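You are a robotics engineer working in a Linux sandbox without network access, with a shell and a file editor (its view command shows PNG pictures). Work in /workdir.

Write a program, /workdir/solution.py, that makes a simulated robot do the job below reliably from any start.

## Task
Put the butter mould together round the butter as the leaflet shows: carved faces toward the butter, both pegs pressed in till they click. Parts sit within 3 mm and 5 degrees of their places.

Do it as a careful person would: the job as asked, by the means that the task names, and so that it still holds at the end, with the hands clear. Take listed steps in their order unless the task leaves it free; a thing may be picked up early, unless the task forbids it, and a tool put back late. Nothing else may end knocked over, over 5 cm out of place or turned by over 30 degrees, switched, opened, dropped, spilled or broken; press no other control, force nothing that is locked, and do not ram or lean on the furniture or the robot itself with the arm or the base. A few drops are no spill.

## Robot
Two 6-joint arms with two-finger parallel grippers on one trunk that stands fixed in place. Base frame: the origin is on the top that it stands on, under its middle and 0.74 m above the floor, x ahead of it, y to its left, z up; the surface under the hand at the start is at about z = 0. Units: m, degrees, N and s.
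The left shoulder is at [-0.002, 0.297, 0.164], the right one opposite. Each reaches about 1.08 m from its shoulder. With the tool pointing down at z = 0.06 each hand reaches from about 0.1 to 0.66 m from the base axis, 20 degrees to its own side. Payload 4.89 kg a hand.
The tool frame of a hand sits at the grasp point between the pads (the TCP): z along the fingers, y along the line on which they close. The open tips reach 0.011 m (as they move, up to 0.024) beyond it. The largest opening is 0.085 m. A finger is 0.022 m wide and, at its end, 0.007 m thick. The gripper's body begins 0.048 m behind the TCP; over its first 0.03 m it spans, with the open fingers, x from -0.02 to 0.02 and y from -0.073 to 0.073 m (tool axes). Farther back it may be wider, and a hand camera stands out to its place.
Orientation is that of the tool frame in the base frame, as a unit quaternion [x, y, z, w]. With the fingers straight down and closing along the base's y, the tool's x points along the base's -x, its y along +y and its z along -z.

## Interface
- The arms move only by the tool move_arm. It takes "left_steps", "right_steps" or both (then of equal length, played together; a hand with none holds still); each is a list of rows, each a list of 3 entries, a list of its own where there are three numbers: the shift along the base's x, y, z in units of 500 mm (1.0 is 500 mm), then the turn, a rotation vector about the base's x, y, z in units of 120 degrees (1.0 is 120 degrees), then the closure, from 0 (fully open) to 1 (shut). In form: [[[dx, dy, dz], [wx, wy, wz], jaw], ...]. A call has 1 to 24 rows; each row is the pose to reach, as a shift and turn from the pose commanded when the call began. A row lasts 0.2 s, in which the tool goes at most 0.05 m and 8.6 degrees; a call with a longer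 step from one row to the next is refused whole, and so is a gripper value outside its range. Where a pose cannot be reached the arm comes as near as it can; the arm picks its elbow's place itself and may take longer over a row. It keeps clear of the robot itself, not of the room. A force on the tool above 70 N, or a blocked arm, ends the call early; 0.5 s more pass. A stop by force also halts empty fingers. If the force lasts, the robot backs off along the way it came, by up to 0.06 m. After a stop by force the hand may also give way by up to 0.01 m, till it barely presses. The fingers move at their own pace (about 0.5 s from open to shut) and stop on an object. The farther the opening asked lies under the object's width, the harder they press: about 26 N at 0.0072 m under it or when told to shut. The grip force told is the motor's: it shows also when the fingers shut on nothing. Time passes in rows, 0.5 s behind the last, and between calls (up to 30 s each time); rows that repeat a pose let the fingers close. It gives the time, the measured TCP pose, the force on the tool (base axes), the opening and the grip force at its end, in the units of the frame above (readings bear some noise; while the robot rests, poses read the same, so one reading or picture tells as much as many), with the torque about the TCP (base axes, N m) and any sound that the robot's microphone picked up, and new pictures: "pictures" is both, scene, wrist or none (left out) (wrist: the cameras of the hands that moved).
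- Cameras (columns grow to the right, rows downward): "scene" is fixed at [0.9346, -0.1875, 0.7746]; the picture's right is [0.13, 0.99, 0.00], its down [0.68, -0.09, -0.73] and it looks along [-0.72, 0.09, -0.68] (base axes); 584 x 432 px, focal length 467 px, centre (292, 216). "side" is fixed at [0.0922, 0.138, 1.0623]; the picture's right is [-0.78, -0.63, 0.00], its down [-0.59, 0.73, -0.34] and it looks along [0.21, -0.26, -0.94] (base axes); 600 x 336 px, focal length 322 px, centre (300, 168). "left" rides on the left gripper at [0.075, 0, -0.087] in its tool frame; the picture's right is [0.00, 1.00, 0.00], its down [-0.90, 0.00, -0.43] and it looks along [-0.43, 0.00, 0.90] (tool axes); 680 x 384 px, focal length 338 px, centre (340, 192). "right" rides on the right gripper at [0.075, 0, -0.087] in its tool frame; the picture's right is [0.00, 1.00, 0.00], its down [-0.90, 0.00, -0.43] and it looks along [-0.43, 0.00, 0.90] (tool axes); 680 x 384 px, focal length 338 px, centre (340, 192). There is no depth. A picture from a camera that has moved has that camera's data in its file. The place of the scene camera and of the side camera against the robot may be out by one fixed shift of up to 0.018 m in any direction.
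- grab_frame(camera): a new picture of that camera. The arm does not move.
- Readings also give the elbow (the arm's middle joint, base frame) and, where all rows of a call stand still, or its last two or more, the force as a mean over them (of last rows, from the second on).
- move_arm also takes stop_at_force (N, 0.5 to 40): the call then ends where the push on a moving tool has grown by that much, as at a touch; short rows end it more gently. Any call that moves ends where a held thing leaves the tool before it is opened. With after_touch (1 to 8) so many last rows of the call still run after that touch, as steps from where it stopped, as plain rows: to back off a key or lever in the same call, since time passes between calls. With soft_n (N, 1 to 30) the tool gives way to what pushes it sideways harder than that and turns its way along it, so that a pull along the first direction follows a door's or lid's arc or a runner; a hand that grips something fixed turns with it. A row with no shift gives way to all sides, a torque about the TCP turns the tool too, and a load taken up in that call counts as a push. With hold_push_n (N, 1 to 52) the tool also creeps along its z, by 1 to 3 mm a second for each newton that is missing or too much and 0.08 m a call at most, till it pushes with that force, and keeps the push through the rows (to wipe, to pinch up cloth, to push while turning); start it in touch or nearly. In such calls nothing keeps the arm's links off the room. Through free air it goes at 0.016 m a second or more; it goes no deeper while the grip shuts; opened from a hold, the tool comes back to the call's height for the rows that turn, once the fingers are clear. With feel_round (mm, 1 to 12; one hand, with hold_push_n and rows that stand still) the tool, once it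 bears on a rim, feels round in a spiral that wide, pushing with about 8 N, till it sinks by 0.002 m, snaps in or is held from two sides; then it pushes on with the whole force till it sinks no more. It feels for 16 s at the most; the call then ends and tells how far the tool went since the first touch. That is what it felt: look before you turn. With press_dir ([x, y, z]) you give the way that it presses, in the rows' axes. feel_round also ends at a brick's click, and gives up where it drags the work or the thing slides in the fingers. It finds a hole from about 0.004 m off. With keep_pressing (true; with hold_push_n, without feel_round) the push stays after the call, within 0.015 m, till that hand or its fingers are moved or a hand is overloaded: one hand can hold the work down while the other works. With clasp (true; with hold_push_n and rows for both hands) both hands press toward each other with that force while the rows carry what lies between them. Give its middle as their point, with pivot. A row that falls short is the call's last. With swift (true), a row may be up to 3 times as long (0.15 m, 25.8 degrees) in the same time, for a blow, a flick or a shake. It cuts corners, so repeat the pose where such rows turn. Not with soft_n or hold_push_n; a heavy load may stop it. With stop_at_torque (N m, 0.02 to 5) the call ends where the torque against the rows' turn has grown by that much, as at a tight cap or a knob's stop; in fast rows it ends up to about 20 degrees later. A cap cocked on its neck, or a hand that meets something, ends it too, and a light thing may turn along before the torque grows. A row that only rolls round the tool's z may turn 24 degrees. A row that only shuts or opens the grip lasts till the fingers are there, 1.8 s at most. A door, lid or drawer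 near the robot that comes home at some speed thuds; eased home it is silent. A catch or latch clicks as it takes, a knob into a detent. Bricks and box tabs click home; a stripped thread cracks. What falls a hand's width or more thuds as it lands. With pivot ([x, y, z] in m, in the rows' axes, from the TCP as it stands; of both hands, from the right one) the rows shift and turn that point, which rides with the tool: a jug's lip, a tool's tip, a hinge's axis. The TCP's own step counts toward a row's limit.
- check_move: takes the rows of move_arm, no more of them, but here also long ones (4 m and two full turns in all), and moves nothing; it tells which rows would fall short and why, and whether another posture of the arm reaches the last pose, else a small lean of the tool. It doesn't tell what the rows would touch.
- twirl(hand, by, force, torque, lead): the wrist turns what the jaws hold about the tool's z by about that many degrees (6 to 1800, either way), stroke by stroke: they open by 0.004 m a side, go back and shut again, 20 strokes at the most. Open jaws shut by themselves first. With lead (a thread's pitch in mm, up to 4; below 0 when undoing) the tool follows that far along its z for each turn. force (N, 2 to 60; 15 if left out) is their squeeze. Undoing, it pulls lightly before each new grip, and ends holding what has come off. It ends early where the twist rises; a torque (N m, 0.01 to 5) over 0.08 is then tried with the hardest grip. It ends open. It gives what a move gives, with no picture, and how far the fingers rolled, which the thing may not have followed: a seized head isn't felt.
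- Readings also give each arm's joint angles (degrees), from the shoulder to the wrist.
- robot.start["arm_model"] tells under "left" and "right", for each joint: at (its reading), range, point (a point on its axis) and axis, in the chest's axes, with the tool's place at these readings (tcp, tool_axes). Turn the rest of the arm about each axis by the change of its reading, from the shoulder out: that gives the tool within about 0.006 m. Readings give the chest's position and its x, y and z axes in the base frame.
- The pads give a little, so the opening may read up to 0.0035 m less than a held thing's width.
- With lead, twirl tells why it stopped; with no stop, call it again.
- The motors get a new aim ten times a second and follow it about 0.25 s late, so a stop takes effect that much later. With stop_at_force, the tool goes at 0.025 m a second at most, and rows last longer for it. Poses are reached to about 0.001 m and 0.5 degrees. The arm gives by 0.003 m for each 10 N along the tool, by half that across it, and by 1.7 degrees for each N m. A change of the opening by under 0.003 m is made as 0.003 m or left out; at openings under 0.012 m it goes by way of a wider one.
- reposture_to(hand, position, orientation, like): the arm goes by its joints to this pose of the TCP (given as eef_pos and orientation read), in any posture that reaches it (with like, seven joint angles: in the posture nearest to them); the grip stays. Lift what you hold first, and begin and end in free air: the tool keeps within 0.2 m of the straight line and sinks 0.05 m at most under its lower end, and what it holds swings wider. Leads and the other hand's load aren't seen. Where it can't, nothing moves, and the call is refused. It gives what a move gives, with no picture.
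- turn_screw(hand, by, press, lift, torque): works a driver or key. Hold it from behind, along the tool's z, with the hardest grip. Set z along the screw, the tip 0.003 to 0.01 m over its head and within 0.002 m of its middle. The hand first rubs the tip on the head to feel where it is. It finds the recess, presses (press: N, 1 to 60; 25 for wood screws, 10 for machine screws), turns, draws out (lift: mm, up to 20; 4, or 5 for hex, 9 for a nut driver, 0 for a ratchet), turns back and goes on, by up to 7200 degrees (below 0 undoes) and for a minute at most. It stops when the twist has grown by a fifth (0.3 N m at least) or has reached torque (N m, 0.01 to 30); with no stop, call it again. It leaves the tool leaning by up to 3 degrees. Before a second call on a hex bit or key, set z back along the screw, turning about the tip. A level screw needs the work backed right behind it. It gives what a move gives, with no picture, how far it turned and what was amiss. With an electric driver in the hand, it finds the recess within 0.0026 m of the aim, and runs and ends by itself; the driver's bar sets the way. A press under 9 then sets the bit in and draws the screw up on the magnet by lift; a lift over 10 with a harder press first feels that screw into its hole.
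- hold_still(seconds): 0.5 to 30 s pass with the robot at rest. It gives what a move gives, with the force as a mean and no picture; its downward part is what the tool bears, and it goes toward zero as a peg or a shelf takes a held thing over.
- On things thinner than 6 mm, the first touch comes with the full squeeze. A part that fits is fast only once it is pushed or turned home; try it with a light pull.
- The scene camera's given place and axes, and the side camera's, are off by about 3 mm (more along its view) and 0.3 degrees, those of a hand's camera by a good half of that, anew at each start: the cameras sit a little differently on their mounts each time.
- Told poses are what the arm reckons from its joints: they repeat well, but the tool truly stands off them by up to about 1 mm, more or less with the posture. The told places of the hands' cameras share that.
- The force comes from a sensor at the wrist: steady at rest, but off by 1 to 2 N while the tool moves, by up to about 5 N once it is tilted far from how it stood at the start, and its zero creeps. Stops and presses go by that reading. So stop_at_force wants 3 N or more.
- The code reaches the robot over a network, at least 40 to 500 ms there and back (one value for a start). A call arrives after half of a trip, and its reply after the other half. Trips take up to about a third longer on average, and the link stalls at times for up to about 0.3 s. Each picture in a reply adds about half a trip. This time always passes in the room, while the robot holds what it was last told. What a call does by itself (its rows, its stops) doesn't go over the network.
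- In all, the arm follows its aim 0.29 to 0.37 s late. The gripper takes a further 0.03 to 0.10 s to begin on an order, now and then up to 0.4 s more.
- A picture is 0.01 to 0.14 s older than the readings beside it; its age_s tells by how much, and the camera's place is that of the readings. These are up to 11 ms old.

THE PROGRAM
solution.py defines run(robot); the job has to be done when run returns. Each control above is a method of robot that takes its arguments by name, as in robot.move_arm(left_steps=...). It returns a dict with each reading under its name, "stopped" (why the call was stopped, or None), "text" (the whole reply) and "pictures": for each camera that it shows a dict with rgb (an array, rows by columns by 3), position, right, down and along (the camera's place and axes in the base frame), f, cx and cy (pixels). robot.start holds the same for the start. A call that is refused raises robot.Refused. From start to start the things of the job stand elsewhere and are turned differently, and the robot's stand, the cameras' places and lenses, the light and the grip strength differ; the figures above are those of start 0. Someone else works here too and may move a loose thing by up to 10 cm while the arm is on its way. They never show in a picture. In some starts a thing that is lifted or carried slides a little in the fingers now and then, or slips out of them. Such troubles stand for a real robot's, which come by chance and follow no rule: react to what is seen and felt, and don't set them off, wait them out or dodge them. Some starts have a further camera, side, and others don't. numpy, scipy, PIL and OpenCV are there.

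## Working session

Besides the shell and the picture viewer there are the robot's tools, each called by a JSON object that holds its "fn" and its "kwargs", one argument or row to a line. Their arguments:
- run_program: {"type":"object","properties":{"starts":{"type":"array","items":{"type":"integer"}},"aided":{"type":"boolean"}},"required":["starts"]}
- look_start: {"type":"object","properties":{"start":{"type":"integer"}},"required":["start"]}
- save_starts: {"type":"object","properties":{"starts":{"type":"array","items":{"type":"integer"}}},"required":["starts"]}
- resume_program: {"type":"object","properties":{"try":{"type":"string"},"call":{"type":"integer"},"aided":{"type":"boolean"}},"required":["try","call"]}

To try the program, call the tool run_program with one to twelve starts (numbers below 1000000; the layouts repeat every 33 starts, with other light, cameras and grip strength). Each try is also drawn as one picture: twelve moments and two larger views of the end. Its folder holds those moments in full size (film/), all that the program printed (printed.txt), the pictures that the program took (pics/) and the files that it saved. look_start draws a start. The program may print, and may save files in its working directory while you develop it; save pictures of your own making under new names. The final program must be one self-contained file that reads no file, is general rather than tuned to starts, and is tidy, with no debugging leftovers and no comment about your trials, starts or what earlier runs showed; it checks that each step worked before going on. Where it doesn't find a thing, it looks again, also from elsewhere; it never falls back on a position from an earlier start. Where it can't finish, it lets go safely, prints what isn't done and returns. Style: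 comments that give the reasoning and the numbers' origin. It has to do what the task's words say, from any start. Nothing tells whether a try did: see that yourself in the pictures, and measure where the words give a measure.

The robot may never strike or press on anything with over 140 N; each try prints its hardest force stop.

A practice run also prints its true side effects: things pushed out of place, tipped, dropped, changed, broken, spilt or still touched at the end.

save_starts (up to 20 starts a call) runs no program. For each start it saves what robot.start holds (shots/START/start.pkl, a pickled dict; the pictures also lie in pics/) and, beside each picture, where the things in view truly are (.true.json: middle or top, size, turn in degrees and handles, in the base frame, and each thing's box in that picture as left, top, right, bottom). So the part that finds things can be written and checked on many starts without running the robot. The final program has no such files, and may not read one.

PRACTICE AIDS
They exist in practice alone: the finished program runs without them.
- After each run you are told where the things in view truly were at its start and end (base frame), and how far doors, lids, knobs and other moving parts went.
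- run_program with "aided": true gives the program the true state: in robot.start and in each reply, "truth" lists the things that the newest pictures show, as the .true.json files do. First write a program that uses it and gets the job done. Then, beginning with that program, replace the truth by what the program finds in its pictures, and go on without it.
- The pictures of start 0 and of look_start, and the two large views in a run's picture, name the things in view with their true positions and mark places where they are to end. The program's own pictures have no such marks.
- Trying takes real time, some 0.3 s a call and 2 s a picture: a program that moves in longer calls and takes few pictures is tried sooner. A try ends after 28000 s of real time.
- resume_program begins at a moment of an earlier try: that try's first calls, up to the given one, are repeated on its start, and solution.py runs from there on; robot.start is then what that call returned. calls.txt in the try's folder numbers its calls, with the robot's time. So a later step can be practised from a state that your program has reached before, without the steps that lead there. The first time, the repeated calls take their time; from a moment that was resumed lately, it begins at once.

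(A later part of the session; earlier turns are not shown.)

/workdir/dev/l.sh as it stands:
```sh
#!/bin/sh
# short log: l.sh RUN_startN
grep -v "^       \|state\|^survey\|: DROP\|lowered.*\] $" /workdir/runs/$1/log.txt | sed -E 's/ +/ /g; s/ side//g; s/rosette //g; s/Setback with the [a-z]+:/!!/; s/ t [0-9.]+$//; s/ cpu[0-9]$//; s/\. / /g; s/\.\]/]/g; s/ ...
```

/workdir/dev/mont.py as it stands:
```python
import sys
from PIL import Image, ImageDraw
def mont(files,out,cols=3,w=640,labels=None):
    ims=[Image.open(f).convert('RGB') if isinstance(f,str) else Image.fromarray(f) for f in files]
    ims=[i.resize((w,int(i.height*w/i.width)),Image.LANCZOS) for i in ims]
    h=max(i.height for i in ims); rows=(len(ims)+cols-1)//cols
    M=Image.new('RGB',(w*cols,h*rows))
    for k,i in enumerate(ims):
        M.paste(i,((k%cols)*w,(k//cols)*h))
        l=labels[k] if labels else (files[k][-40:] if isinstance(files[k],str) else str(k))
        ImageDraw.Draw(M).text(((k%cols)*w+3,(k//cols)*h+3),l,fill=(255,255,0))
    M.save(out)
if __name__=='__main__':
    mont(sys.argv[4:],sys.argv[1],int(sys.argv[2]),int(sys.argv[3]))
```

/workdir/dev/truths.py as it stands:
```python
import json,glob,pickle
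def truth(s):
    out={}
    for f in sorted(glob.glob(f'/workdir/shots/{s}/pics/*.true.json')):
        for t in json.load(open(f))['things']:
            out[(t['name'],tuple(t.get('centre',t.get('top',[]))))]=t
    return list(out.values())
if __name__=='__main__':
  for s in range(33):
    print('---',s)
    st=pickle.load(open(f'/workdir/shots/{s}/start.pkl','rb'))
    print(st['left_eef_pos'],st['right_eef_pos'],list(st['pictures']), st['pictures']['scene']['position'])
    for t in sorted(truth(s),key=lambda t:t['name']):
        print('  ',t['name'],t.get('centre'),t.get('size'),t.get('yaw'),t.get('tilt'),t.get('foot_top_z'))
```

```bash
cd /workdir; cat dev/hook.py dev/drops.py dev/st.py dev/ed.py dev/fits.py
```

```text
# ---- dev hook ----
import pickle as _pk, traceback as _tb, sys as _sys, time as _time
np.set_printoptions(precision=1, suppress=True, linewidth=200)
_SHOTS = []; _FITS = []; _STATES = []; _N = [0]
_LOG = open("log.txt", "w")
_print = print
def print(*a, **k):
    _print(*a, file=_LOG, flush=True)
    if not str(a[0]).startswith((" ", "survey", "cpu")): _print(" ".join(map(str, a)).replace("Setback with the ", "")[:90 if a[0] != "CRASH" else 600])
def _wrap(cls, name):
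    def deco(f):
        old = getattr(cls, name)
        setattr(cls, name, lambda self, *a, **k: f(old, self, *a, **k))
    return deco
def _look(self):
    rep = self.robot.grab_frame(camera=self.side)
    pic = dict(rep["pictures"][self.side])
    v = View(pic, self.camera, self.pose, self.opening)
    pic.update(tag=_sys._getframe(1).f_code.co_name, side=self.side, tp=self.pose[:3, 3].copy(), tR=self.pose[:3, :3].copy(), w=self.opening, truth=rep.get("truth"), mount=self.camera.mount, gain=self.camera.gain)
    v.index = len(_SHOTS); v.truth = rep.get("truth"); _SHOTS.append(pic)
    return v
Arm.look = _look
_fit = fit
def fit(thing, views, others, slack, *a, **k):
    r = _fit(thing, views, others, slack, *a, **k)
    f = _sys._getframe(1)
    while f.f_code.co_name.startswith("<") or f.f_code.co_name == "upright": f = f.f_back
    who = f.f_code.co_name
    if who not in ("search", "measure"): _note(who, thing, r, views, others)
    if who == "measure": _M.append((r, views, others))
    return r
_M = []
def _note(who, thing, r, views, others):
    d = inverse(thing.pose @ shift(*thing.shape.middle)) @ r.pose @ shift(*thing.shape.middle)
    print(f"       {who} {thing.shape.name} v{views[0].index}-{views[-1].index} e{r.edge_share:.2f} c{r.colour_share:.2f} n{r.seen:.0f} moved", d[:3, 3] / MM, turn_of(d))
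    _FITS.append((who, thing.shape.name, thing.pose.copy(), r.pose.copy(), [v.index for v in views], [(o.shape.name, o.pose.copy()) for o in others]))
@_wrap(Job, "measure")
def _(old, self, goal):
    _M.clear(); before = Thing(self.hold.load.shape, self.arm.pose @ self.hold.load.pose)
    try: old(self, goal)
    finally:
        if _M:
            best = max(_M, key=lambda m: m[0].edge_share); _note("measure", before, *best)
@_wrap(Scene, "search")
def _(old, self, shape, views, known, area):
    t = _time.process_time(); r = old(self, shape, views, known, area)
    if self.board:
        if r: _note("search", r, r, views, known); print("   found", shape.name, r.middle / MM, "up", r.pose[2, :3] * 10, "yaw", round(yaw_of(r.pose)), f"q{r.quality:.2f} cpu{_time.process_time()-t:.0f}")
        else: print("   found no", shape.name)
    return r
def _state(self):
    s = self.scene; d = lambda t: (t.shape.name, t.pose.copy())
    return dict(board=s.board.pose, foot=s.foot.pose, holders=[(k.name, t.pose) for t in s.holders for k in HOLDERS if HOLDERS[k] is t.shape], loose=[d(t) for t in s.loose], seated=list(s.seated), clicked=set(self.clicked), unchecked=self.unchecked, arm=self.arm.side, cams=[(a.camera.gain, a.camera.mount) for a in self.arms], shot=len(_SHOTS), time=self.arm.reply["time"])
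@_wrap(Job, "survey")
def _(old, self):
    old(self)
    print("survey", " ".join(f"{t.shape.name[:4]}{getattr(t,'quality',0):.2f}" for t in [self.scene.foot, self.scene.board] + self.scene.loose), self.scene.board.middle / MM, *[a.camera.mount[:3, 3] / MM for a in self.arms])
@_wrap(Job, "take_stock")
def _(old, self, after):
    if self.scene.board: _STATES.append(_state(self)); print("   state", len(_STATES) - 1, "t", self.arm.reply["time"], "shot", len(_SHOTS))
    old(self, after)
@_wrap(Job, "choose")
def _(old, self, planner):
    part = planner.part; _STATES.append(_state(self)); t = _time.process_time(); r = old(self, planner)
    if not r: print(f"  NOPLAN s{len(_STATES)-1} {part.shape.name} cpu{_time.process_time()-t:.0f}")
    if r:
        m = r[0]; end = self.tool_at(m.goal, inverse(m.grip), (0, 0))
        print(f"  PLAN s{len(_STATES)-1} {part.shape.name} {m.arm.side} cost {m.cost:.1f} w{m.width/MM:.0f}/{m.opening/MM:.0f} tip", apply(m.grip, (0, 0, tip_reach(m.width))) / MM, f"lean {angle_between((part.pose @ m.path[0])[:3, 2], (0, 0, -1)):.0f}>{angle_between(end[:3, 2], (0, 0, -1)):.0f}", "SCOOP" * (len(m.path) > 1), "seat" if m.goal.in_mould else f"rest {end[:2, 3] / MM} up {m.goal.stance[2, :3]}", f"cpu{_time.process_time()-t:.0f}", "t", self.arm.reply["time"])
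    return r
@_wrap(Job, "push")
def _(old, self, planner):
    t = _time.process_time(); old(self, planner); print("  PUSH", planner.part not in self.scene.loose, self.arm.pose[:3, 3] / MM, f"cpu{_time.process_time()-t:.0f}")
@_wrap(Job, "lower")
def _(old, self, poses):
    r = old(self, poses); print(f"     lowered {r/MM:.1f}", self.arm.force, "BLOCKED" * int(r > 3.5 * MM)); return r
@_wrap(Arm, "open_to")
def _(old, self, w):
    old(self, w); print(f"       grip {w/MM:.1f} -> {self.opening/MM:.1f} F{self.squeeze}", self.force)
@_wrap(Arm, "read")
def _(old, self, reply):
    old(self, reply); self.reply = reply
    x = {k: str(v)[-60:] for k, v in reply.items() if v and k in ("stopped", "heard") and "as much as was asked" not in str(v)}
    if x: print("     REPLY", self.side, x, self.pose[:3, 3] / MM, self.force, round(self.opening / MM, 1), 't', reply['time'])
class _Robot:
    def __init__(self, robot): self._r = robot
    def __getattr__(self, name): return getattr(self._r, name)
    def check_move(self, **k):
        try: r = self._r.check_move(**k)
        except self._r.Refused as e: print("       check REFUSED", str(e)[:200]); raise
        if "fall short" in r["text"]: print("       check", len(list(k.values())[0]), r["text"][:170].replace("hand would fall short", "").replace("(1 is at the shoulder)", ""))
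        return r
#EXTRA
_run = run
def run(robot):
    try:
        _run(_Robot(robot))
    except Exception:
        print('CRASH', _tb.format_exc()[-500:]); print(' ', _tb.format_exc())
    _pk.dump(_SHOTS, open("shots.pkl", "wb")); _pk.dump(_FITS, open("fits.pkl", "wb")); _pk.dump(_STATES, open("states.pkl", "wb"))
    print("cpu", round(_time.process_time()))
# test fixture: lets go of parts in mid-carry
_DROP = {0: .5, 1: .3, 2: 1, 3: 1, 4: 1, 5: 1, 6: .7, 7: 1, 8: .7, 9: .8}
_RNG = [None]; _SKIP = set()
@_wrap(Job, "__init__")
def _(old, self, robot):
    global _JOB
    old(self, robot); _JOB = self; _RNG[0] = np.random.default_rng(int(np.sum(robot.start["pictures"]["scene"]["rgb"])))
@_wrap(Arm, "follow")
def _(old, self, poses, **k):
    if _sys._getframe(2).f_code.co_name in ("put", "carry") and _RNG[0].random() < _DROP.pop(_JOB.open_steps()[0], 0):
        n = int(_RNG[0].choice([i + 1 for i, p in enumerate(poses) if length((p - poses[0])[:2, 3]) > 5 * MM] or [1])); print("  DROP",  _JOB.hold.load.shape.name, n, len(poses), poses[n - 1][:3, 3] / MM)
        if n > 4: old(self, poses[:n - 4])
        part = (poses + poses[-1:])[max(0, n - 4):n + 1]; rows = self.steps(part)
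        self.ask_opening(_JOB.hold.width + 16 * MM); list(rows.values())[0][-1][2] = self.jaw
        self.read(self.robot.move_arm(**rows)); raise Setback("DROP")
    old(self, poses, **k)
@_wrap(Job, "open_steps")
def _(old, self): return [k for k in old(self) if k not in _SKIP]
@_wrap(Job, "work")
def _(old, self):
    global MOVES_A_STEP
    MOVES_A_STEP = 9
    while True:
        old(self)
        if not self.open_steps() or self.hold: break
        k = self.open_steps()[0]; _SKIP.add(k); print("GIVE UP", k)
        if k < 2: break
        if k < 7: _SKIP.update((6, 7, 8))
    _SKIP.clear()
_print0 = print
def print(*a, **k):
    _print0(*(("  " + a[0],) + a[1:] if str(a[0]).startswith("Setback") else a), **k)
# offline: job,V = restore('017_start7', 38)
import sys,time; _argv=sys.argv; sys.argv=['x']
exec(open('/workdir/dev/fits.py').read()); sys.argv=_argv
np.set_printoptions(precision=1,suppress=True,linewidth=170)
_C={}
def restore(run,k):
    run=sorted(glob.glob('/workdir/runs/'+run))[-1]
    class R: start=pickle.load(open('/workdir/shots/0/start.pkl','rb'))
    job=Job(R); s=pickle.load(open(run+'/states.pkl','rb'))[k]; sc=job.scene
    sc.board=Thing(BOARD,s['board']); sc.foot=Thing(FOOT,s['foot'])
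    sc.holders=[Thing(HOLDERS[SH[n]],p) for n,p in s['holders']]; sc.loose=[Thing(SH[n],p) for n,p in s['loose']]
    sc.seated={k:Thing(STEPS[k].shape,sc.seat(k)) for k in s['seated']}; job.clicked=s['clicked']; job.unchecked=s['unchecked']
    for a,(g,m) in zip(job.arms,s['cams']): a.camera.gain,a.camera.mount=g,m
    job.shot=s['shot']; job.dir=run
    return job
def views_of(job):
    if job.dir not in _C: _C[job.dir]=load_run(job.dir)
    return _C[job.dir]
def show(views,things,others=(),out='/tmp/a.png',cols=2,w=800):
    mont([draw(v,things,others) for v in views],out,cols,w,[v.tag for v in views])
def plan(job,part,number,n=2):
    t=time.time(); step=STEPS[number]; seats=[Goal(step.seat,s,step.way,True) for s in step.shape.alike]; pl=Planner(job.scene,job.arms,part,seats,0)
    for i,goals in enumerate(pl.stages()):
        ms=sorted([m for a in job.arms for m in pl.moves(a,part.pose,goals,8)],key=lambda m:m.cost)
        for m in ms[:n]:
            end=job.tool_at(m.goal,inverse(m.grip),(0,0))
            print(f"  stage {i} ({len(goals)}) {m.arm.side} cost {m.cost:.1f} w{m.width/MM:.0f}/{m.opening/MM:.0f} tip", apply(m.grip,(0,0,tip_reach(m.width)))/MM, f"lean {angle_between((part.pose @ m.path[0])[:3,2],(0,0,-1)):.0f}>{angle_between(end[:3,2],(0,0,-1)):.0f}",m.goal.stance[2,:3],'SCOOP'*(len(m.path)>1),f'{time.time()-t:.0f}s')
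        if ms: return ms
    print('  none',f'{time.time()-t:.0f}s')
    sl=list(pl.slides()); print('  slides',len(sl),f'{time.time()-t:.0f}s')
    for arm,tools in itertools.islice(pl.pushes(),1):
        end=tools[-1]@inverse(tools[0])@part.pose; print('  push',arm.side,apply(end,part.shape.middle)/MM,round(yaw_of(end)),pl.gets_on(end),f'{time.time()-t:.0f}s'); part.pose=end
import glob
def rep(a,b,n=1):
    fs=[f for f in glob.glob('/workdir/src/*.py')+['/workdir/dev/hook.py','/workdir/dev/drops.py'] if glob.glob(f) and a in open(f).read()]
    assert len(fs)==1,(fs,a); s=open(fs[0]).read(); assert s.count(a)==n,(s.count(a),a); open(fs[0],'w').write(s.replace(a,b))
def between(a,z,b):
    """replaces from a up to (not including) z"""
    fs=[f for f in glob.glob('/workdir/src/*.py') if a in open(f).read()]
    assert len(fs)==1,(fs,a); s=open(fs[0]).read(); assert s.count(a)==1,a; i=s.index(a); j=s.index(z,i+1) if z else len(s); open(fs[0],'w').write(s[:i]+b+s[j:])
# fits.py RUN out cols width view_idx...   draws the fits made with these views
exec(open('/workdir/dev/common.py').read())
def load_run(run):
    S=pickle.load(open(run+'/shots.pkl','rb')); V=[]
    for v in S:
        c=Camera(); last=[u for u in S if u['side']==v['side']][-1]; c.mount=last['mount']; c.gain=last['gain']
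        tool=np.eye(4); tool[:3,:3]=v['tR']; tool[:3,3]=v['tp']
        w=View(v,c,tool,v['w']); w.tag=v['tag']; w.side=v['side']; w.truth=v['truth']; V.append(w)
    for side in ('left','right'):
        vs=[v for v in V if v.side==side]
        if (vs[0].camera.gain==1).all():
            vs[0].camera.balance(vs[:5])
            for v in vs: v.camera=vs[0].camera
    return V,pickle.load(open(run+'/fits.pkl','rb'))
SH={s.name:s for s in (BOARD,FOOT,BLOCK,BUTTER,WIDE,NARROW,HOOP,PEG,PLUNGER,*HOLDERS.values())}
if __name__=='__main__' and len(sys.argv)>4:
    run=sorted(glob.glob('/workdir/runs/'+sys.argv[1]+'*'))[-1]; V,F=load_run(run); ims=[]
    for k in map(int,sys.argv[5:]):
        fs=[f for f in F if f[4][-1]==k]
        th=[Thing(SH[f[1]],f[3]) for f in fs]
        ot=[Thing(SH[n],p) for n,p in fs[0][5] if n in SH and not any(n==f[1] and np.allclose(p,f[2],atol=.004) for f in fs)] if fs else []
        ims.append(draw(V[k],th,ot))
    mont(ims,sys.argv[2],int(sys.argv[3]),int(sys.argv[4]),[f'{k} {V[int(k)].tag}' for k in sys.argv[5:]])
```

```bash
cd /workdir; ls runs | tail -20; dev/l.sh 021_start2 130 | head -90
```

```text
013_start3
014_start3
015_start3
016_start15
016_start9
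017_start0
017_start19
017_start4
017_start7
018_start19
018_start7
019_start7
020_start1
020_start2
020_start3
020_start5
021_start1
021_start2
021_start3
021_start5
 PLAN s2 butter left cost 5.0 w52/70 tip [1.3 0 21.2] lean 15>15 seat
 DROP butter 10 16 [304.1 -211.4 109 ]
 found butter [303.7 -234.7 48.2] up [-4.5 0.1 -8.9] yaw -90 q0.94
 PLAN s4 butter left cost 5.8 w52/70 tip [0 0 31] lean 27>0 seat
 DROP wide 11 32 [394 -4 155.5]
 found wide [396.5 -6.2 56.6] up [0 -0 10] yaw -152 q0.87
 lowered 8.1 [-0.4 -0.9 0.8] BLOCKED
 DROP wide 3 17 [362.8 106.9 135.9]
 found wide [371 109.6 55.2] up [-0 -2.2 9.8] yaw -90 q0.90
 PLAN s12 wide right cost 3.8 w10/28 tip [0 0 75] lean 13>0 seat
 DROP narrow 14 16 [357.2 -189.2 233.5]
 found narrow [357.7 -195.1 86.3] up [0 -0.1 10 ] yaw -172 q0.89
 DROP narrow 9 21 [407.7 -287.3 151 ]
 found narrow [410.7 -287.5 56.4] up [0 -0 10] yaw -55 q0.90
 DROP hoop 14 19 [297.2 -4 159.1]
 found hoop [298.8 -78.1 82.5] up [-6.9 -4.5 5.8] yaw 88 q0.89
 PLAN s24 hoop left cost 6.6 w28/46 tip [-75.9 0 2.3] lean 43>15 seat
 DROP peg 8 18 [343.2 -221.7 230.1]
 found peg [319.8 -289.1 19.9] up [3.6 -9.3 0.7] yaw 156 q0.75
 PLAN s28 peg left cost 5.2 w22/40 tip [-0 -8 98] lean 4>4 rest [260.7 34.8] up [0 1 0.1] cpu32
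 PLAN s30 peg left cost 17.2 w22/40 tip [-0 -1.7 92 ] lean 26>60 seat
 REPLY left {'heard': 'snap'} [350.4 -56 151.8] [-1.3 0 14.7] 0.0
 DROP peg 12 16 [346.8 -263.2 190.1]
 found peg [317.4 -220.9 37.3] up [-2.9 8.5 4.3] yaw -156 q0.84
 PLAN s35 peg right cost 9.9 w10/17 tip [-0 -2 25] lean 25>4 rest [249.1 46.4] up [0 1 0.1] cpu25
 REPLY right {'stopped': 'ng left the tool', 'heard': 'thud'} [331.9 -236.8 152.8] [-0.6 -0.3 -0.8] 0.0
 !! stopped in row 10 (right hand): the held thing left the tool
 found peg [277.6 -341.6 19.6] up [4.4 -9 0.7] yaw 107 q0.84
 PLAN s37 peg left cost 5.9 w22/40 tip [-0 -8 93] lean 4>4 rest [257.1 38.3] up [0 1 0.1] cpu24
 PLAN s39 peg right cost 17.2 w22/40 tip [-0 -1.7 92 ] lean 26>60 seat
 lowered 11.3 [-0.4 -2 -1.1] BLOCKED
 lowered 77.3 [-0.8 0.7 -1.2] BLOCKED
 lowered 77.2 [-1.1 1.3 -1.4] BLOCKED
 REPLY right {'heard': 'snap'} [350.7 -210.1 151.5] [-4.1 -0.8 25.1] 0.0
 PLAN s42 plunger left cost 3.3 w30/48 tip [-2.1 0 40.3] lean 3>15 seat
 DROP plunger 12 17 [294 -119.4 198.9]
 found plunger [241.9 -144.3 35.8] up [9.1 -0 -4.2] yaw 127 q0.83
 PLAN s44 plunger right cost 20.6 w30/48 tip [-6.9 0 44 ] lean 55>60 seat
The mould is put together.
cpu 251
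```

```bash
cd /workdir; dev/l.sh 021_start5 130 | head -90
```

```text
 REPLY left {'stopped': 'ng left the tool'} [234.4 -199.4 72.1] [0.5 0.9 -0.6] 45.9
 !! stopped in row 6 (left hand): the held thing left the tool
 found block [184.5 -230.3 26.4] up [-0.1 0.1 10 ] yaw -110 q0.85
 DROP butter 11 18 [308.2 -240.8 131.6]
 found butter [310.5 -246.9 43.6] up [-2.6 0.1 9.6] yaw -88 q0.95
 PLAN s6 butter left cost 3.8 w52/70 tip [0 0 18] lean 15>0 seat
 DROP wide 11 14 [412.3 -98.5 156 ]
 found wide [463.6 -96.5 18.7] up [0 -9.9 1.2] yaw -88 q0.90
 PLAN s10 wide right cost 18.2 w10/36 tip [28.8 -0 73 ] lean 52>0 SCOOP rest [372.8 -3 ] up [1 0 0] cpu10
 PLAN s12 wide right cost 12.4 w10/28 tip [-9.2 0 80.9] lean 45>45 seat
 lowered 5.7 [0.9 2.8 0.5] BLOCKED
 !! stopped in row 3 (left hand): the force on the tool changed by as much as was asked; the commanded pose now lies on the row's 
 found wide [355.2 124.4 56.8] up [0 2.2 9.8] yaw -90 q0.91
 PLAN s16 wide left cost 3.9 w10/28 tip [0 0 75] lean 13>0 seat
 DROP wide 16 31 [318 -5.1 140.4]
 found wide [314.3 -36.2 40.6] up [1.6 9.3 3.3] yaw 4 q0.89
 PLAN s18 wide left cost 12.9 w72/85 tip [0 13.7 46.5] lean 27>45 seat
 DROP narrow 5 17 [424.5 -266.2 173.9]
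 found narrow [426.2 -261.6 56.6] up [0 -0 10] yaw -69 q0.91
 DROP narrow 17 17 [349.3 -180.1 234.3]
 found narrow [349.4 -179.8 74.6] up [-0 -0 10] yaw -180 q0.87
 PLAN s26 wide right cost 3.6 w10/28 tip [0 0 75] lean 9>0 seat
 DROP peg 8 12 [345.3 -250.4 209.7]
 found peg [417.9 -260.8 -12.2] up [3.5 4.2 8.4] yaw 113 q0.33
 found peg [399.6 -266.9 21.5] up [-7.9 -6.1 0.6] yaw -85 q0.73
 PLAN s32 peg right cost 19.0 w22/29 tip [-0 -1.7 92 ] lean 27>60 seat
 REPLY right {'heard': 'snap'} [351 -211.7 151.6] [-1.2 -2.2 23.3] 0.0
 REPLY right {'heard': 'snap'} [349.2 -55.7 151.6] [-1.5 -1.5 23.5] 0.0
 DROP plunger 12 13 [348.8 -134.1 197.7]
 found plunger [352.7 -135.8 132.2] up [0 0 10] yaw -90 q0.90
The mould is put together.
cpu 171
```

```bash
cd /workdir; dev/l.sh 021_start1 150 | head -100
```

```text
 DROP wide 12 14 [406.7 -117.1 156.3]
 found wide [457.9 -107.6 19.3] up [-0.1 -9.9 1.2] yaw -93 q0.88
 NOPLAN s6 wide cpu19
 PUSH True [458.4 -91.5 82.2]
 !! no hand could grip the wide as it lay
 found wide [461.3 -33 19.4] up [-0 -9.9 1.3] yaw -93 q0.90
 PLAN s8 wide left cost 18.2 w10/36 tip [-28.8 -0 73 ] lean 52>0 SCOOP rest [317.4 12.8] up [-1 0 0] cpu13
 !! the fingers missed the wide
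 found wide [461.9 -46.5 19 ] up [0 -9.9 1.2] yaw -98 q0.84
 PLAN s10 wide left cost 18.0 w10/36 tip [-28.8 -0 73 ] lean 52>0 SCOOP rest [317.4 12.8] up [-1 0 0] cpu13
 !! the fingers missed the wide
 found wide [465.1 -62.1 19.2] up [0 -9.9 1.2] yaw -104 q0.81
 PLAN s12 wide left cost 17.3 w10/36 tip [-28.8 -0 73 ] lean 52>0 SCOOP rest [317.4 12.8] up [-1 0 0] cpu14
 !! the fingers missed the wide
 found wide [467.2 -73.2 18.9] up [0 -9.9 1.2] yaw -105 q0.85
 PLAN s14 wide right cost 17.7 w10/36 tip [-28.8 -0 73 ] lean 52>0 SCOOP rest [317.4 12.8] up [-1 0 0] cpu14
 !! the fingers missed the wide
 found wide [467.6 -90.3 19.7] up [0 -9.9 1.2] yaw -108 q0.92
 PLAN s16 wide left cost 20.2 w10/36 tip [-28.8 -0 73 ] lean 52>0 SCOOP rest [317.4 12.8] up [-1 0 0] cpu16
 !! the fingers met something on their way to the wide
 found wide [468.2 -89.6 19.2] up [0 -9.9 1.2] yaw -108 q0.85
 PLAN s18 wide left cost 18.9 w10/36 tip [-28.8 -0 73 ] lean 52>0 SCOOP rest [317.4 12.8] up [-1 0 0] cpu14
 !! the fingers met something on their way to the wide
 found wide [468.3 -89.5 19.2] up [-0 -9.9 1.2] yaw -108 q0.81
 PLAN s20 wide right cost 23.2 w10/36 tip [-28.8 -0 73 ] lean 52>0 SCOOP rest [317.4 12.8] up [-1 0 0] cpu15
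 !! the fingers met something on their way to the wide
GIVE UP 2
 !! the wide is not where it was put
 found wide [467.7 -90.2 19.4] up [0 -9.9 1.2] yaw -108 q0.92
 PLAN s23 wide right cost 18.4 w10/36 tip [-28.8 -0 73 ] lean 52>0 SCOOP rest [317.4 12.8] up [-1 0 0] cpu15
 !! the fingers missed the wide
 found wide [470.5 -103.1 20 ] up [0 -9.9 1.2] yaw -114 q0.91
 PLAN s25 wide right cost 28.4 w10/36 tip [22 0 70.8] lean 25>0 SCOOP seat
 !! the fingers met something on their way to the wide
 found wide [470.5 -103.2 19.9] up [0.1 -9.9 1.3] yaw -114 q0.85
 PLAN s27 wide right cost 28.4 w10/36 tip [22 0 70.8] lean 25>0 SCOOP seat
 DROP wide 17 39 [393.9 -113.1 207.1]
 found foot [325.6 -133.6 26.6] up [-0 -0 10] yaw 96 q0.65
 found wide [457.5 -157.8 18.8] up [-0.1 -9.9 1.1] yaw -123 q0.84
 PLAN s31 wide right cost 26.0 w10/36 tip [0 0 70.8] lean 26>0 SCOOP seat
 lowered 10.0 [0.2 -0.4 0.4] BLOCKED
 lowered 9.7 [0 -0.3 0.5] BLOCKED
 lowered 9.2 [-0.1 0.1 1.1] BLOCKED
 lowered 11.8 [-1.1 -0.2 1 ] BLOCKED
 lowered 10.4 [0.4 -0.5 0.6] BLOCKED
 lowered 10.5 [-0.2 0.1 1.3] BLOCKED
 !! the wide does not go into its place
 lowered 28.1 [1.2 0 0 ] BLOCKED
 found wide [447.2 -155.8 19.3] up [-0 -9.9 1.1] yaw -120 q0.87
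 PLAN s33 wide right cost 27.4 w10/36 tip [0 0 70.8] lean 26>0 SCOOP seat
 !! the mould is not where it was seen
 lowered 7.1 [1.3 0.3 0.6] BLOCKED
 found wide [436.4 -146.7 19.6] up [-0 -9.9 1.1] yaw -115 q0.88
 PLAN s37 wide right cost 29.4 w10/36 tip [22 -0 73.3] lean 26>0 SCOOP seat
 DROP narrow 12 18 [347.2 -162.2 213.9]
 found narrow [432 -152.7 19.5] up [-0 -9.9 1.2] yaw -101 q0.89
 PLAN s41 narrow right cost 13.2 w55/73 tip [-0 -1.4 32.3] lean 38>45 rest [281.3 34.6] up [0 0 1]
 DROP narrow 10 19 [370.6 -294.9 229.5]
 REPLY right {'stopped': 'ng left the tool'} [407 -355.2 169.5] [0.4 0.8 0.5] 0.0
 !! stopped in row 6 (right hand): the held thing left the tool
 found narrow [413.1 -363.5 57.1] up [0 -0 10] yaw -110 q0.89
 DROP plunger 16 18 [289.2 -118.4 196.3]
 found plunger [298 -120.4 149.6] up [-3.6 -4.2 8.4] yaw -94 q0.74
 found wide [258.7 -127.9 74.6] up [-0 -1.1 9.9] yaw 89 q0.84
 PLAN s51 plunger left cost 4.5 w30/48 tip [2.1 0 40.3] lean 26>15 rest [302.5 31.8] up [0 0 1]
 lowered 3.6 [-1.3 0.1 -0.8] BLOCKED
 PLAN s53 wide right cost 4.3 w10/28 tip [0 0 75] lean 7>0 seat
Not done: wide, hoop, peg, peg
cpu 344
```

```bash
cd /workdir; grep -n -A14 "PLAN s8 " runs/021_start1/log.txt | cut -c1-190; grep -n -A14 "PLAN s10 " runs/021_start5/log.txt | cut -c1-190; grep "^survey" runs/021_start1/log.txt runs/021_start5/log.txt; grep -n -A22 "PLAN s31 " runs/021_start1/log.txt | cut -c1-190
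```

```text
60:  PLAN s8 wide side left cost 18.2 w10/36 tip [-28.8  -0.   73. ] lean 52>0 SCOOP rest [317.4  12.8] up [-1.  0.  0.] cpu13 t 381.7
61-       take wide side v36-36 e0.91 c0.79 n120 moved [-0.8 -0.   0.1] [ 0.  -0.4 -0.1]
62-       take wide side v36-37 e0.90 c0.72 n242 moved [ 0.2  0.6 -0.2] [-0.   0.2 -0.1]
63-       take wide side v38-38 e0.88 c0.55 n110 moved [ 0.1  1.  -0.1] [-0.2  0.1  0. ]
64-       grip 1.0 -> 16.0 F28.7 [ 2.4 -0.2  1.7]
65-       grip 36.0 -> 36.1 F0.1 [ 2.6 -0.2  1.8]
66-  Setback with the wide side: the fingers missed the wide side
67-   state 9 t 411.6 shot 39
68-       align foot v39-42 e0.71 c0.72 n804 moved [-0.7  0.4 -0.5] [ 0.  -0.  -0.1]
69-       search wide side v39-42 e0.84 c0.98 n431 moved [-0.  0. -0.] [0. 0. 0.]
70-   found wide side [461.9 -46.5  19. ] up [ 0.  -9.9  1.2] yaw -98 q0.84 cpu4
71-  PLAN s10 wide side left cost 18.0 w10/36 tip [-28.8  -0.   73. ] lean 52>0 SCOOP rest [317.4  12.8] up [-1.  0.  0.] cpu13 t 437.7
72-       take wide side v43-43 e0.90 c0.85 n123 moved [-0.1 -0.2 -0.3] [ 0.2 -0.5  0.1]
73-       take wide side v43-44 e0.87 c0.78 n248 moved [-0.1  0.6 -0.1] [-0.   0.2  0. ]
74-       take wide side v45-45 e0.80 c0.55 n112 moved [ 0.4  0.5 -0.2] [-0.2  0.2  0. ]
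89:  PLAN s10 wide side right cost 18.2 w10/36 tip [28.8 -0.  73. ] lean 52>0 SCOOP rest [372.8  -3. ] up [1. 0. 0.] cpu10 t 376.6
90-       take wide side v45-45 e0.93 c0.96 n124 moved [-3.4  0.6 -1. ] [-0.4 -0.2  0.5]
91-       take wide side v45-46 e0.89 c0.95 n249 moved [ 0.4  1.3 -0.4] [-0. -0. -0.]
92-       take wide side v47-47 e0.88 c0.89 n111 moved [0.2 1.1 0.1] [ 0.1  0.2 -0. ]
93-       grip 1.0 -> 9.9 F31.8 [-0.1  0.7  0.2]
94-       measure wide side v48-48 e0.64 c0.91 n99 moved [-5.3  0.2  0.4] [ 0.1 -5.4 -0.3]
95-       measure wide side v49-49 e0.92 c0.92 n96 moved [-0.6  0.4  1.4] [-0.4 -6.3 -0.2]
96-     lowered -0.0 [-1.   1.   1.5] 
97-       grip 16.0 -> 15.9 F0.1 [-0.5  1.3  1.3]
98-   state 11 t 417.8 shot 50
99-       align foot v50-51 e0.82 c0.74 n529 moved [-0.7 -1.6 -0. ] [-0.  0. -0.]
100-       confirm hoop v50-51 e0.91 c0.95 n418 moved [-0.4 -1.5 -0. ] [-0.4 -0.2 -0.1]
101-       confirm wide side v50-51 e0.85 c0.97 n113 moved [-0.3 -1.4 -0.3] [0.4 0.  0. ]
102-       confirm wide side v50-51 e0.88 c0.94 n300 moved [-0.5  0.  -0.3] [-0.   0.2  0. ]
103-       confirm butter v50-51 e0.83 c0.98 n140 moved [-0.7 -0.5  0.1] [ 0.9 -0.2 -0.2]
runs/021_start1/log.txt:survey foot0.67 boar0.62 hoop0.88 plun0.89 butt0.94 peg0.89 peg0.89 wide0.86 wide0.83 narr0.91 narr0.79 rose0.87 [ 319.2 -135.4    6. ] [-0.6  0.3  2.3] [-0.7  0.6  0.9]
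runs/021_start5/log.txt:survey foot0.50 boar0.55 hoop0.84 plun0.79 butt0.86 peg0.82 peg0.79 wide0.82 wide0.73 narr0.86 narr0.72 rose0.68 [ 320.6 -135.2    6. ] [0.6 1.  1.2] [-0.8 -0.8 -0.2]
207:  PLAN s31 wide side right cost 26.0 w10/36 tip [ 0.   0.  70.8] lean 26>0 SCOOP seat cpu1 t 1563.5
208-       take wide side v119-119 e0.90 c0.97 n105 moved [ 0.3 -0.3 -1. ] [ 0.9 -0.4 -1.1]
209-       take wide side v119-120 e0.90 c0.96 n196 moved [-0.2  0.9  0.4] [0.3 0.2 0.3]
210-       take wide side v121-121 e0.88 c0.90 n79 moved [ 0.   0.9 -0.3] [-0.2  0.1  0.1]
211-       grip 1.0 -> 9.9 F28.8 [ 0.1 -0.3  0.4]
212-       align foot v122-122 e0.75 c0.76 n125 moved [-2.1 -5.7  0. ] [-0.   0.  -1.7]
213-       measure wide side v122-122 e0.93 c0.76 n81 moved [-12.7   0.4   5.1] [-0.3  3.8  0. ]
214-       align foot v123-123 e0.67 c0.61 n129 moved [ 0.4 -0.5 -0.1] [-0.   0.   0.1]
215-       measure wide side v123-123 e0.90 c0.79 n81 moved [-0.1  0.2  0.1] [0.1 0.  0.1]
216-     lowered 10.0 [ 0.2 -0.4  0.4] BLOCKED
217-       align foot v124-124 e0.61 c0.66 n136 moved [-0.1  0.2 -0.1] [-0. -0. -0.]
218-       measure wide side v124-124 e0.81 c0.77 n73 moved [ 0.3 -0.  -0.2] [0.1 0.1 0. ]
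219-       align foot v125-125 e0.69 c0.60 n130 moved [-0.4  0.3 -0. ] [-0.   0.  -0.3]
220-       measure wide side v125-125 e0.92 c0.75 n81 moved [ 0.2 -0.   0.1] [-0.  -0.1 -0.1]
221-     lowered 9.7 [ 0.  -0.3  0.5] BLOCKED
222-       align foot v126-126 e0.64 c0.65 n136 moved [-0.  -0.4 -0. ] [-0.  -0.   0.3]
223-       measure wide side v126-126 e0.80 c0.77 n74 moved [-0.   0.2 -0. ] [ 0.1 -0.4 -0. ]
224-       align foot v127-127 e0.67 c0.62 n132 moved [ 0.1  0.6 -0.1] [-0.   0.  -0.7]
225-       measure wide side v127-127 e0.90 c0.77 n80 moved [-0.3 -0.1 -0. ] [-0.1  0.1  0.1]
226-     lowered 9.2 [-0.1  0.1  1.1] BLOCKED
227-       align foot v128-128 e0.73 c0.59 n129 moved [ 2.3 -0.7 -0. ] [-0.   0.   0.8]
228-       measure wide side v128-128 e0.82 c0.76 n74 moved [-0.5  0.2  0.3] [ 0.1 -0.2 -0. ]
229-       align foot v129-129 e0.48 c0.68 n142 moved [-1.9  1.9 -0. ] [ 0.   0.  -1.9]
```

```bash
cd /workdir; python dev/fits.py 021_start1 /tmp/a.png 2 680 121 122 123 125
```

```text
(no output)
```

View /tmp/a.png

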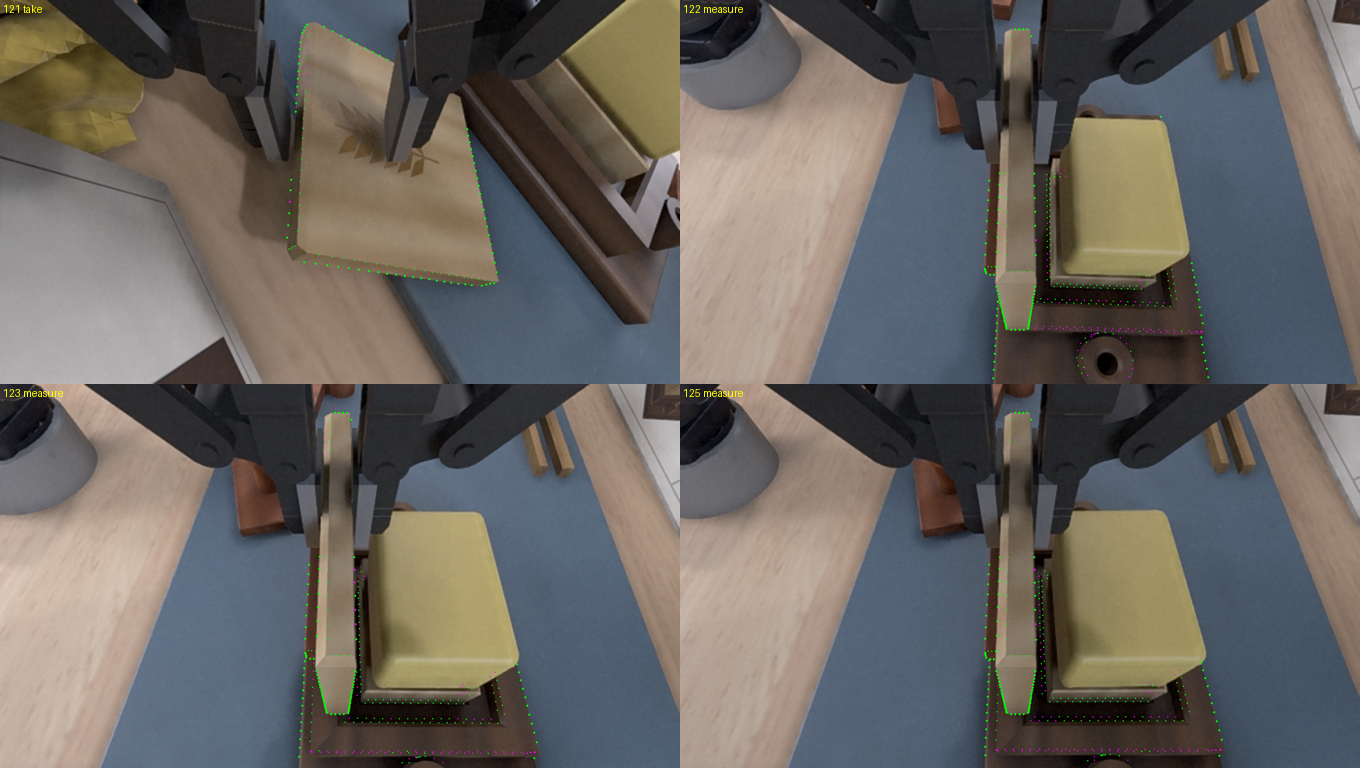

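```bash
cd /workdir; grep -n -A22 "DROP peg" runs/021_start3/log.txt | cut -c1-170 | head -40; cat dev/ev2.py dev/common.py
```

```text
296:  DROP peg 4 12 [ 342.3 -301.7  162.5]
297-  Setback with the peg: DROP
298-       grip 28.0 -> 28.4 F0.0 [ 0.  -0.4 -0.5]
299-   state 37 t 1195.9 shot 139
300-       align foot v139-142 e0.82 c0.84 n1367 moved [-0.4  0.1  1. ] [ 0.  -0.  -0.1]
301-       confirm peg v139-142 e0.89 c0.84 n158 moved [ 1.6 -0.6  0.5] [-0.3 -0.3 -0. ]
302-       search peg v139-142 e0.60 c0.48 n90 moved [ 0. -0.  0.] [0. 0. 0.]
303-   found peg [ 378.7 -178.8   16.4] up [-3.1  7.8  5.5] yaw -8 q0.41 cpu4
304-       align foot v143-152 e0.77 c0.88 n3863 moved [ 1.2 -0.3  2.1] [-0. -0. -0.]
305-       confirm plunger v143-152 e0.86 c0.98 n474 moved [-1.  -0.4  1.1] [0.1 0.3 0. ]
306-       confirm peg v143-152 e0.83 c0.84 n210 moved [-0.2 -0.   0. ] [-0.4  0.2  0. ]
307-       confirm hoop v143-152 e0.81 c0.90 n1450 moved [-0.1 -0.   0.2] [-0.  -0.2 -0.1]
308-       search peg v143-152 e0.59 c0.95 n99 moved [-0.  0.  0.] [0. 0. 0.]
309-   found peg [ 372.4 -200.7    1.6] up [-3.2  1.1  9.4] yaw -40 q0.59 cpu9
310-  PLAN s38 peg right cost 12.1 w22/40 tip [-0.  -2.1 83.8] lean 45>41  rest [230.8  76.9] up [0.  1.  0.1] cpu2 t 1336.9
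311-       take peg v153-153 e0.86 c0.87 n53 moved [-0.7  1.  -0.4] [-0.5  0.   0. ]
312-       take peg v153-154 e0.85 c0.90 n108 moved [ 0.1 -1.4  0.3] [-0.1 -0.1  0. ]
313-       take peg v155-155 e0.83 c0.86 n57 moved [-0.   0.3  0.4] [ 0.2  0.  -0. ]
314-       grip 13.0 -> 22.0 F37.4 [ 1.7  0.2 -1.1]
315-       measure peg v156-156 e0.86 c0.92 n67 moved [ 0.1  0.8 -0.3] [ 0.4 -0.1  0.5]
316-       measure peg v157-157 e0.87 c0.91 n66 moved [0.2 0.1 0.5] [ 0.1 -0.   0. ]
317-     lowered 1.1 [-0.6 -1.4  0.1] 
318-       grip 28.0 -> 28.4 F0.1 [-0.6 -1.7 -0.4]
exec(open('/workdir/dev/common.py').read())
np.set_printoptions(precision=1)
SH={s.name:s for s in (BOARD,FOOT,BLOCK,BUTTER,WIDE,NARROW,HOOP,PEG,PLUNGER,*HOLDERS.values())}
import collections
D=collections.defaultdict(list)
for g in sys.argv[1:]:
  for run in sorted(glob.glob('/workdir/runs/'+g+'*')):
    if not os.path.exists(run+'/shots.pkl'): continue
    S=pickle.load(open(run+'/shots.pkl','rb')); F=pickle.load(open(run+'/fits.pkl','rb')); E={}
    for who,name,p0,p1,ks,*_ in F:
        v=S[ks[-1]]; th=Thing(SH[name],p1); T=[t for t in true_things(v['truth']) if t.shape is th.shape and t.tilt<1]
        if not T: continue
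        t=min(T,key=lambda t:length(t.middle-th.middle)); e=(th.middle-t.middle)@v['tR']/MM
        if length(e)>12: continue
        D[who,name,len(ks)].append(e); E[who,ks[-1]]=(name,e)
        if who=='align' and ('measure',ks[-1]) in E: n,x=E['measure',ks[-1]]; D['rel',n,0].append(x-e)
for k in sorted(D): a=np.array(D[k]); print(*k,len(a),'mean',a.mean(0),'sd',a.std(0),'max',abs(a).max(0))
import sys,glob,pickle,json,os
sys.path.insert(0,'/workdir/dev')
from mont import mont
from truths import truth
for f in sorted(glob.glob('/workdir/src/*.py')): exec(compile(open(f).read(),f,'exec'))
np.set_printoptions(precision=2,suppress=True,linewidth=170)
NAMES={'carved rosette block':BLOCK,'cold butter pat':BUTTER,'wide mould side':WIDE,'narrow mould side':NARROW,'mould hoop':HOOP,'butter plunger':PLUNGER,'locking peg':PEG,'butter mould foot':FOOT}
def true_things(tr):
    out=[]
    for t in tr:
        if t['name'] in NAMES:
            sh=NAMES[t['name']]; m=sh.middle.copy(); m[2]=t['size'][2]/2
            th=Thing(sh,shift(*t['centre'])@turn(z=t['yaw'])@shift(*-m)); th.tilt=t['tilt']; out.append(th)
    return out
def load_views(f):
    S=pickle.load(open(f,'rb')); cams={'left':Camera(),'right':Camera()}; V=[]
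    for v in S:
        tool=np.eye(4); tool[:3,:3]=v['tR']; tool[:3,3]=v['tp']
        w=View(v,cams[v['side']],tool,v['w']); w.tag=v['tag']; w.side=v['side']; V.append(w)
    for k,c in cams.items(): c.balance([v for v in V if v.side==k and v.tag=='survey'])
    return V,cams
def draw(view,things,others=(),k=2,span=3):
    im=cv2.resize((255*np.clip((view.tones-14)/200,0,1)**.8).astype(np.uint8),None,fx=k,fy=k,interpolation=cv2.INTER_CUBIC)
    for t in things:
        m=match_edges(t,view,[o for o in list(things)+list(others) if o is not t],span)
        for p,r in zip(view.project(m[:,:3]),m):
            cv2.circle(im,tuple(np.round(p*k+(k-1)/2).astype(int)),2 if r[8] else 1,(0,255,0) if abs(r[6])<1.2 and r[7]>.15 else (255,0,255),-1)
    return im[::-1,::-1].copy()
```

```bash
cd /workdir; python dev/fits.py 021_start3 /tmp/a.png 2 680 139 140 141 142
```

```text
(no output)
```

View /tmp/a.png

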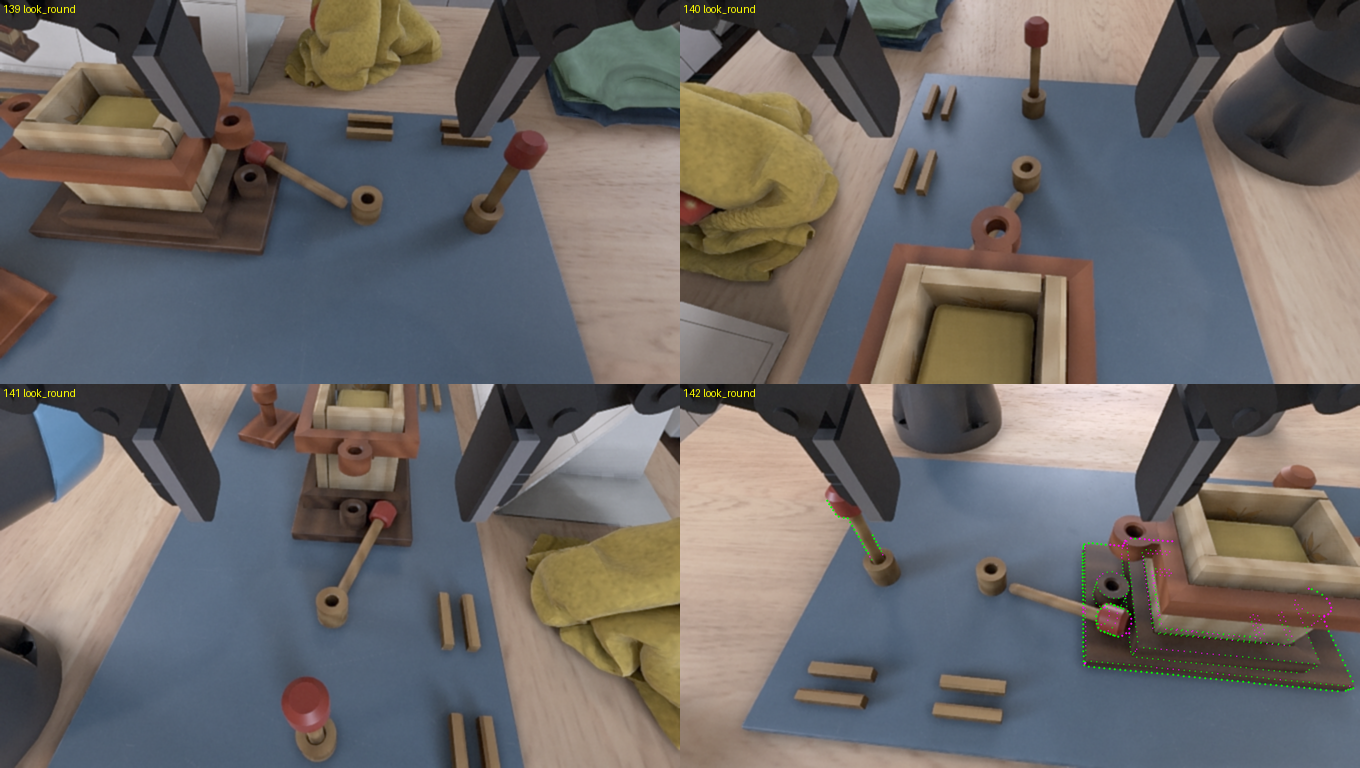

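```bash
cd /workdir; nproc; for r in runs/01[5-9]_* runs/02*; do grep -B6 "found peg" $r/log.txt | grep "state\|found peg\|search peg" | sed "s|^|$(basename $r) |" | cut -c1-130; done
```

```text
2
017_start0    state 35 t 1226.7 shot 137
017_start0        search peg v137-140 e0.90 c0.86 n201 moved [-0.  0.  0.] [0. 0. 0.]
017_start0    found peg [ 342.1 -317.6   64.4] up [ 0.3 -0.8 10. ] yaw -150 q0.90 cpu3
017_start4    state 41 t 1535.5 shot 147
017_start4        search peg v147-150 e0.89 c0.87 n207 moved [ 0. -0.  0.] [0. 0. 0.]
017_start4    found peg [ 340.9 -315.6   64.6] up [ 0.  0. 10.] yaw -22 q0.89 cpu3
021_start2    state 27 t 914.4 shot 106
021_start2        search peg v106-109 e0.75 c0.75 n288 moved [-0. -0.  0.] [0. 0. 0.]
021_start2    found peg [ 319.8 -289.1   19.9] up [ 3.6 -9.3  0.7] yaw 156 q0.75 cpu3
021_start2    state 34 t 1161.7 shot 129
021_start2        search peg v129-132 e0.84 c0.88 n234 moved [-0. -0. -0.] [0. 0. 0.]
021_start2    found peg [ 317.4 -220.9   37.3] up [-2.9  8.5  4.3] yaw -156 q0.84 cpu4
021_start2    state 36 t 1241.6 shot 136
021_start2        search peg v136-139 e0.84 c0.86 n269 moved [-0.  0. -0.] [0. 0. 0.]
021_start2    found peg [ 277.6 -341.6   19.6] up [ 4.4 -9.   0.7] yaw 107 q0.84 cpu3
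021_start3    state 37 t 1195.9 shot 139
021_start3        search peg v139-142 e0.60 c0.48 n90 moved [ 0. -0.  0.] [0. 0. 0.]
021_start3    found peg [ 378.7 -178.8   16.4] up [-3.1  7.8  5.5] yaw -8 q0.41 cpu4
021_start3        search peg v143-152 e0.59 c0.95 n99 moved [-0.  0.  0.] [0. 0. 0.]
021_start3    found peg [ 372.4 -200.7    1.6] up [-3.2  1.1  9.4] yaw -40 q0.59 cpu9
021_start5    state 31 t 956.7 shot 118
021_start5        search peg v118-121 e0.40 c0.58 n261 moved [-0.  0. -0.] [0. 0. 0.]
021_start5    found peg [ 417.9 -260.8  -12.2] up [3.5 4.2 8.4] yaw 113 q0.33 cpu3
021_start5        search peg v122-131 e0.73 c0.75 n414 moved [-0.  0.  0.] [0. 0. 0.]
021_start5    found peg [ 399.6 -266.9   21.5] up [-7.9 -6.1  0.6] yaw -85 q0.73 cpu8grep: runs/015_start3/log.txt: No such file or directory
```

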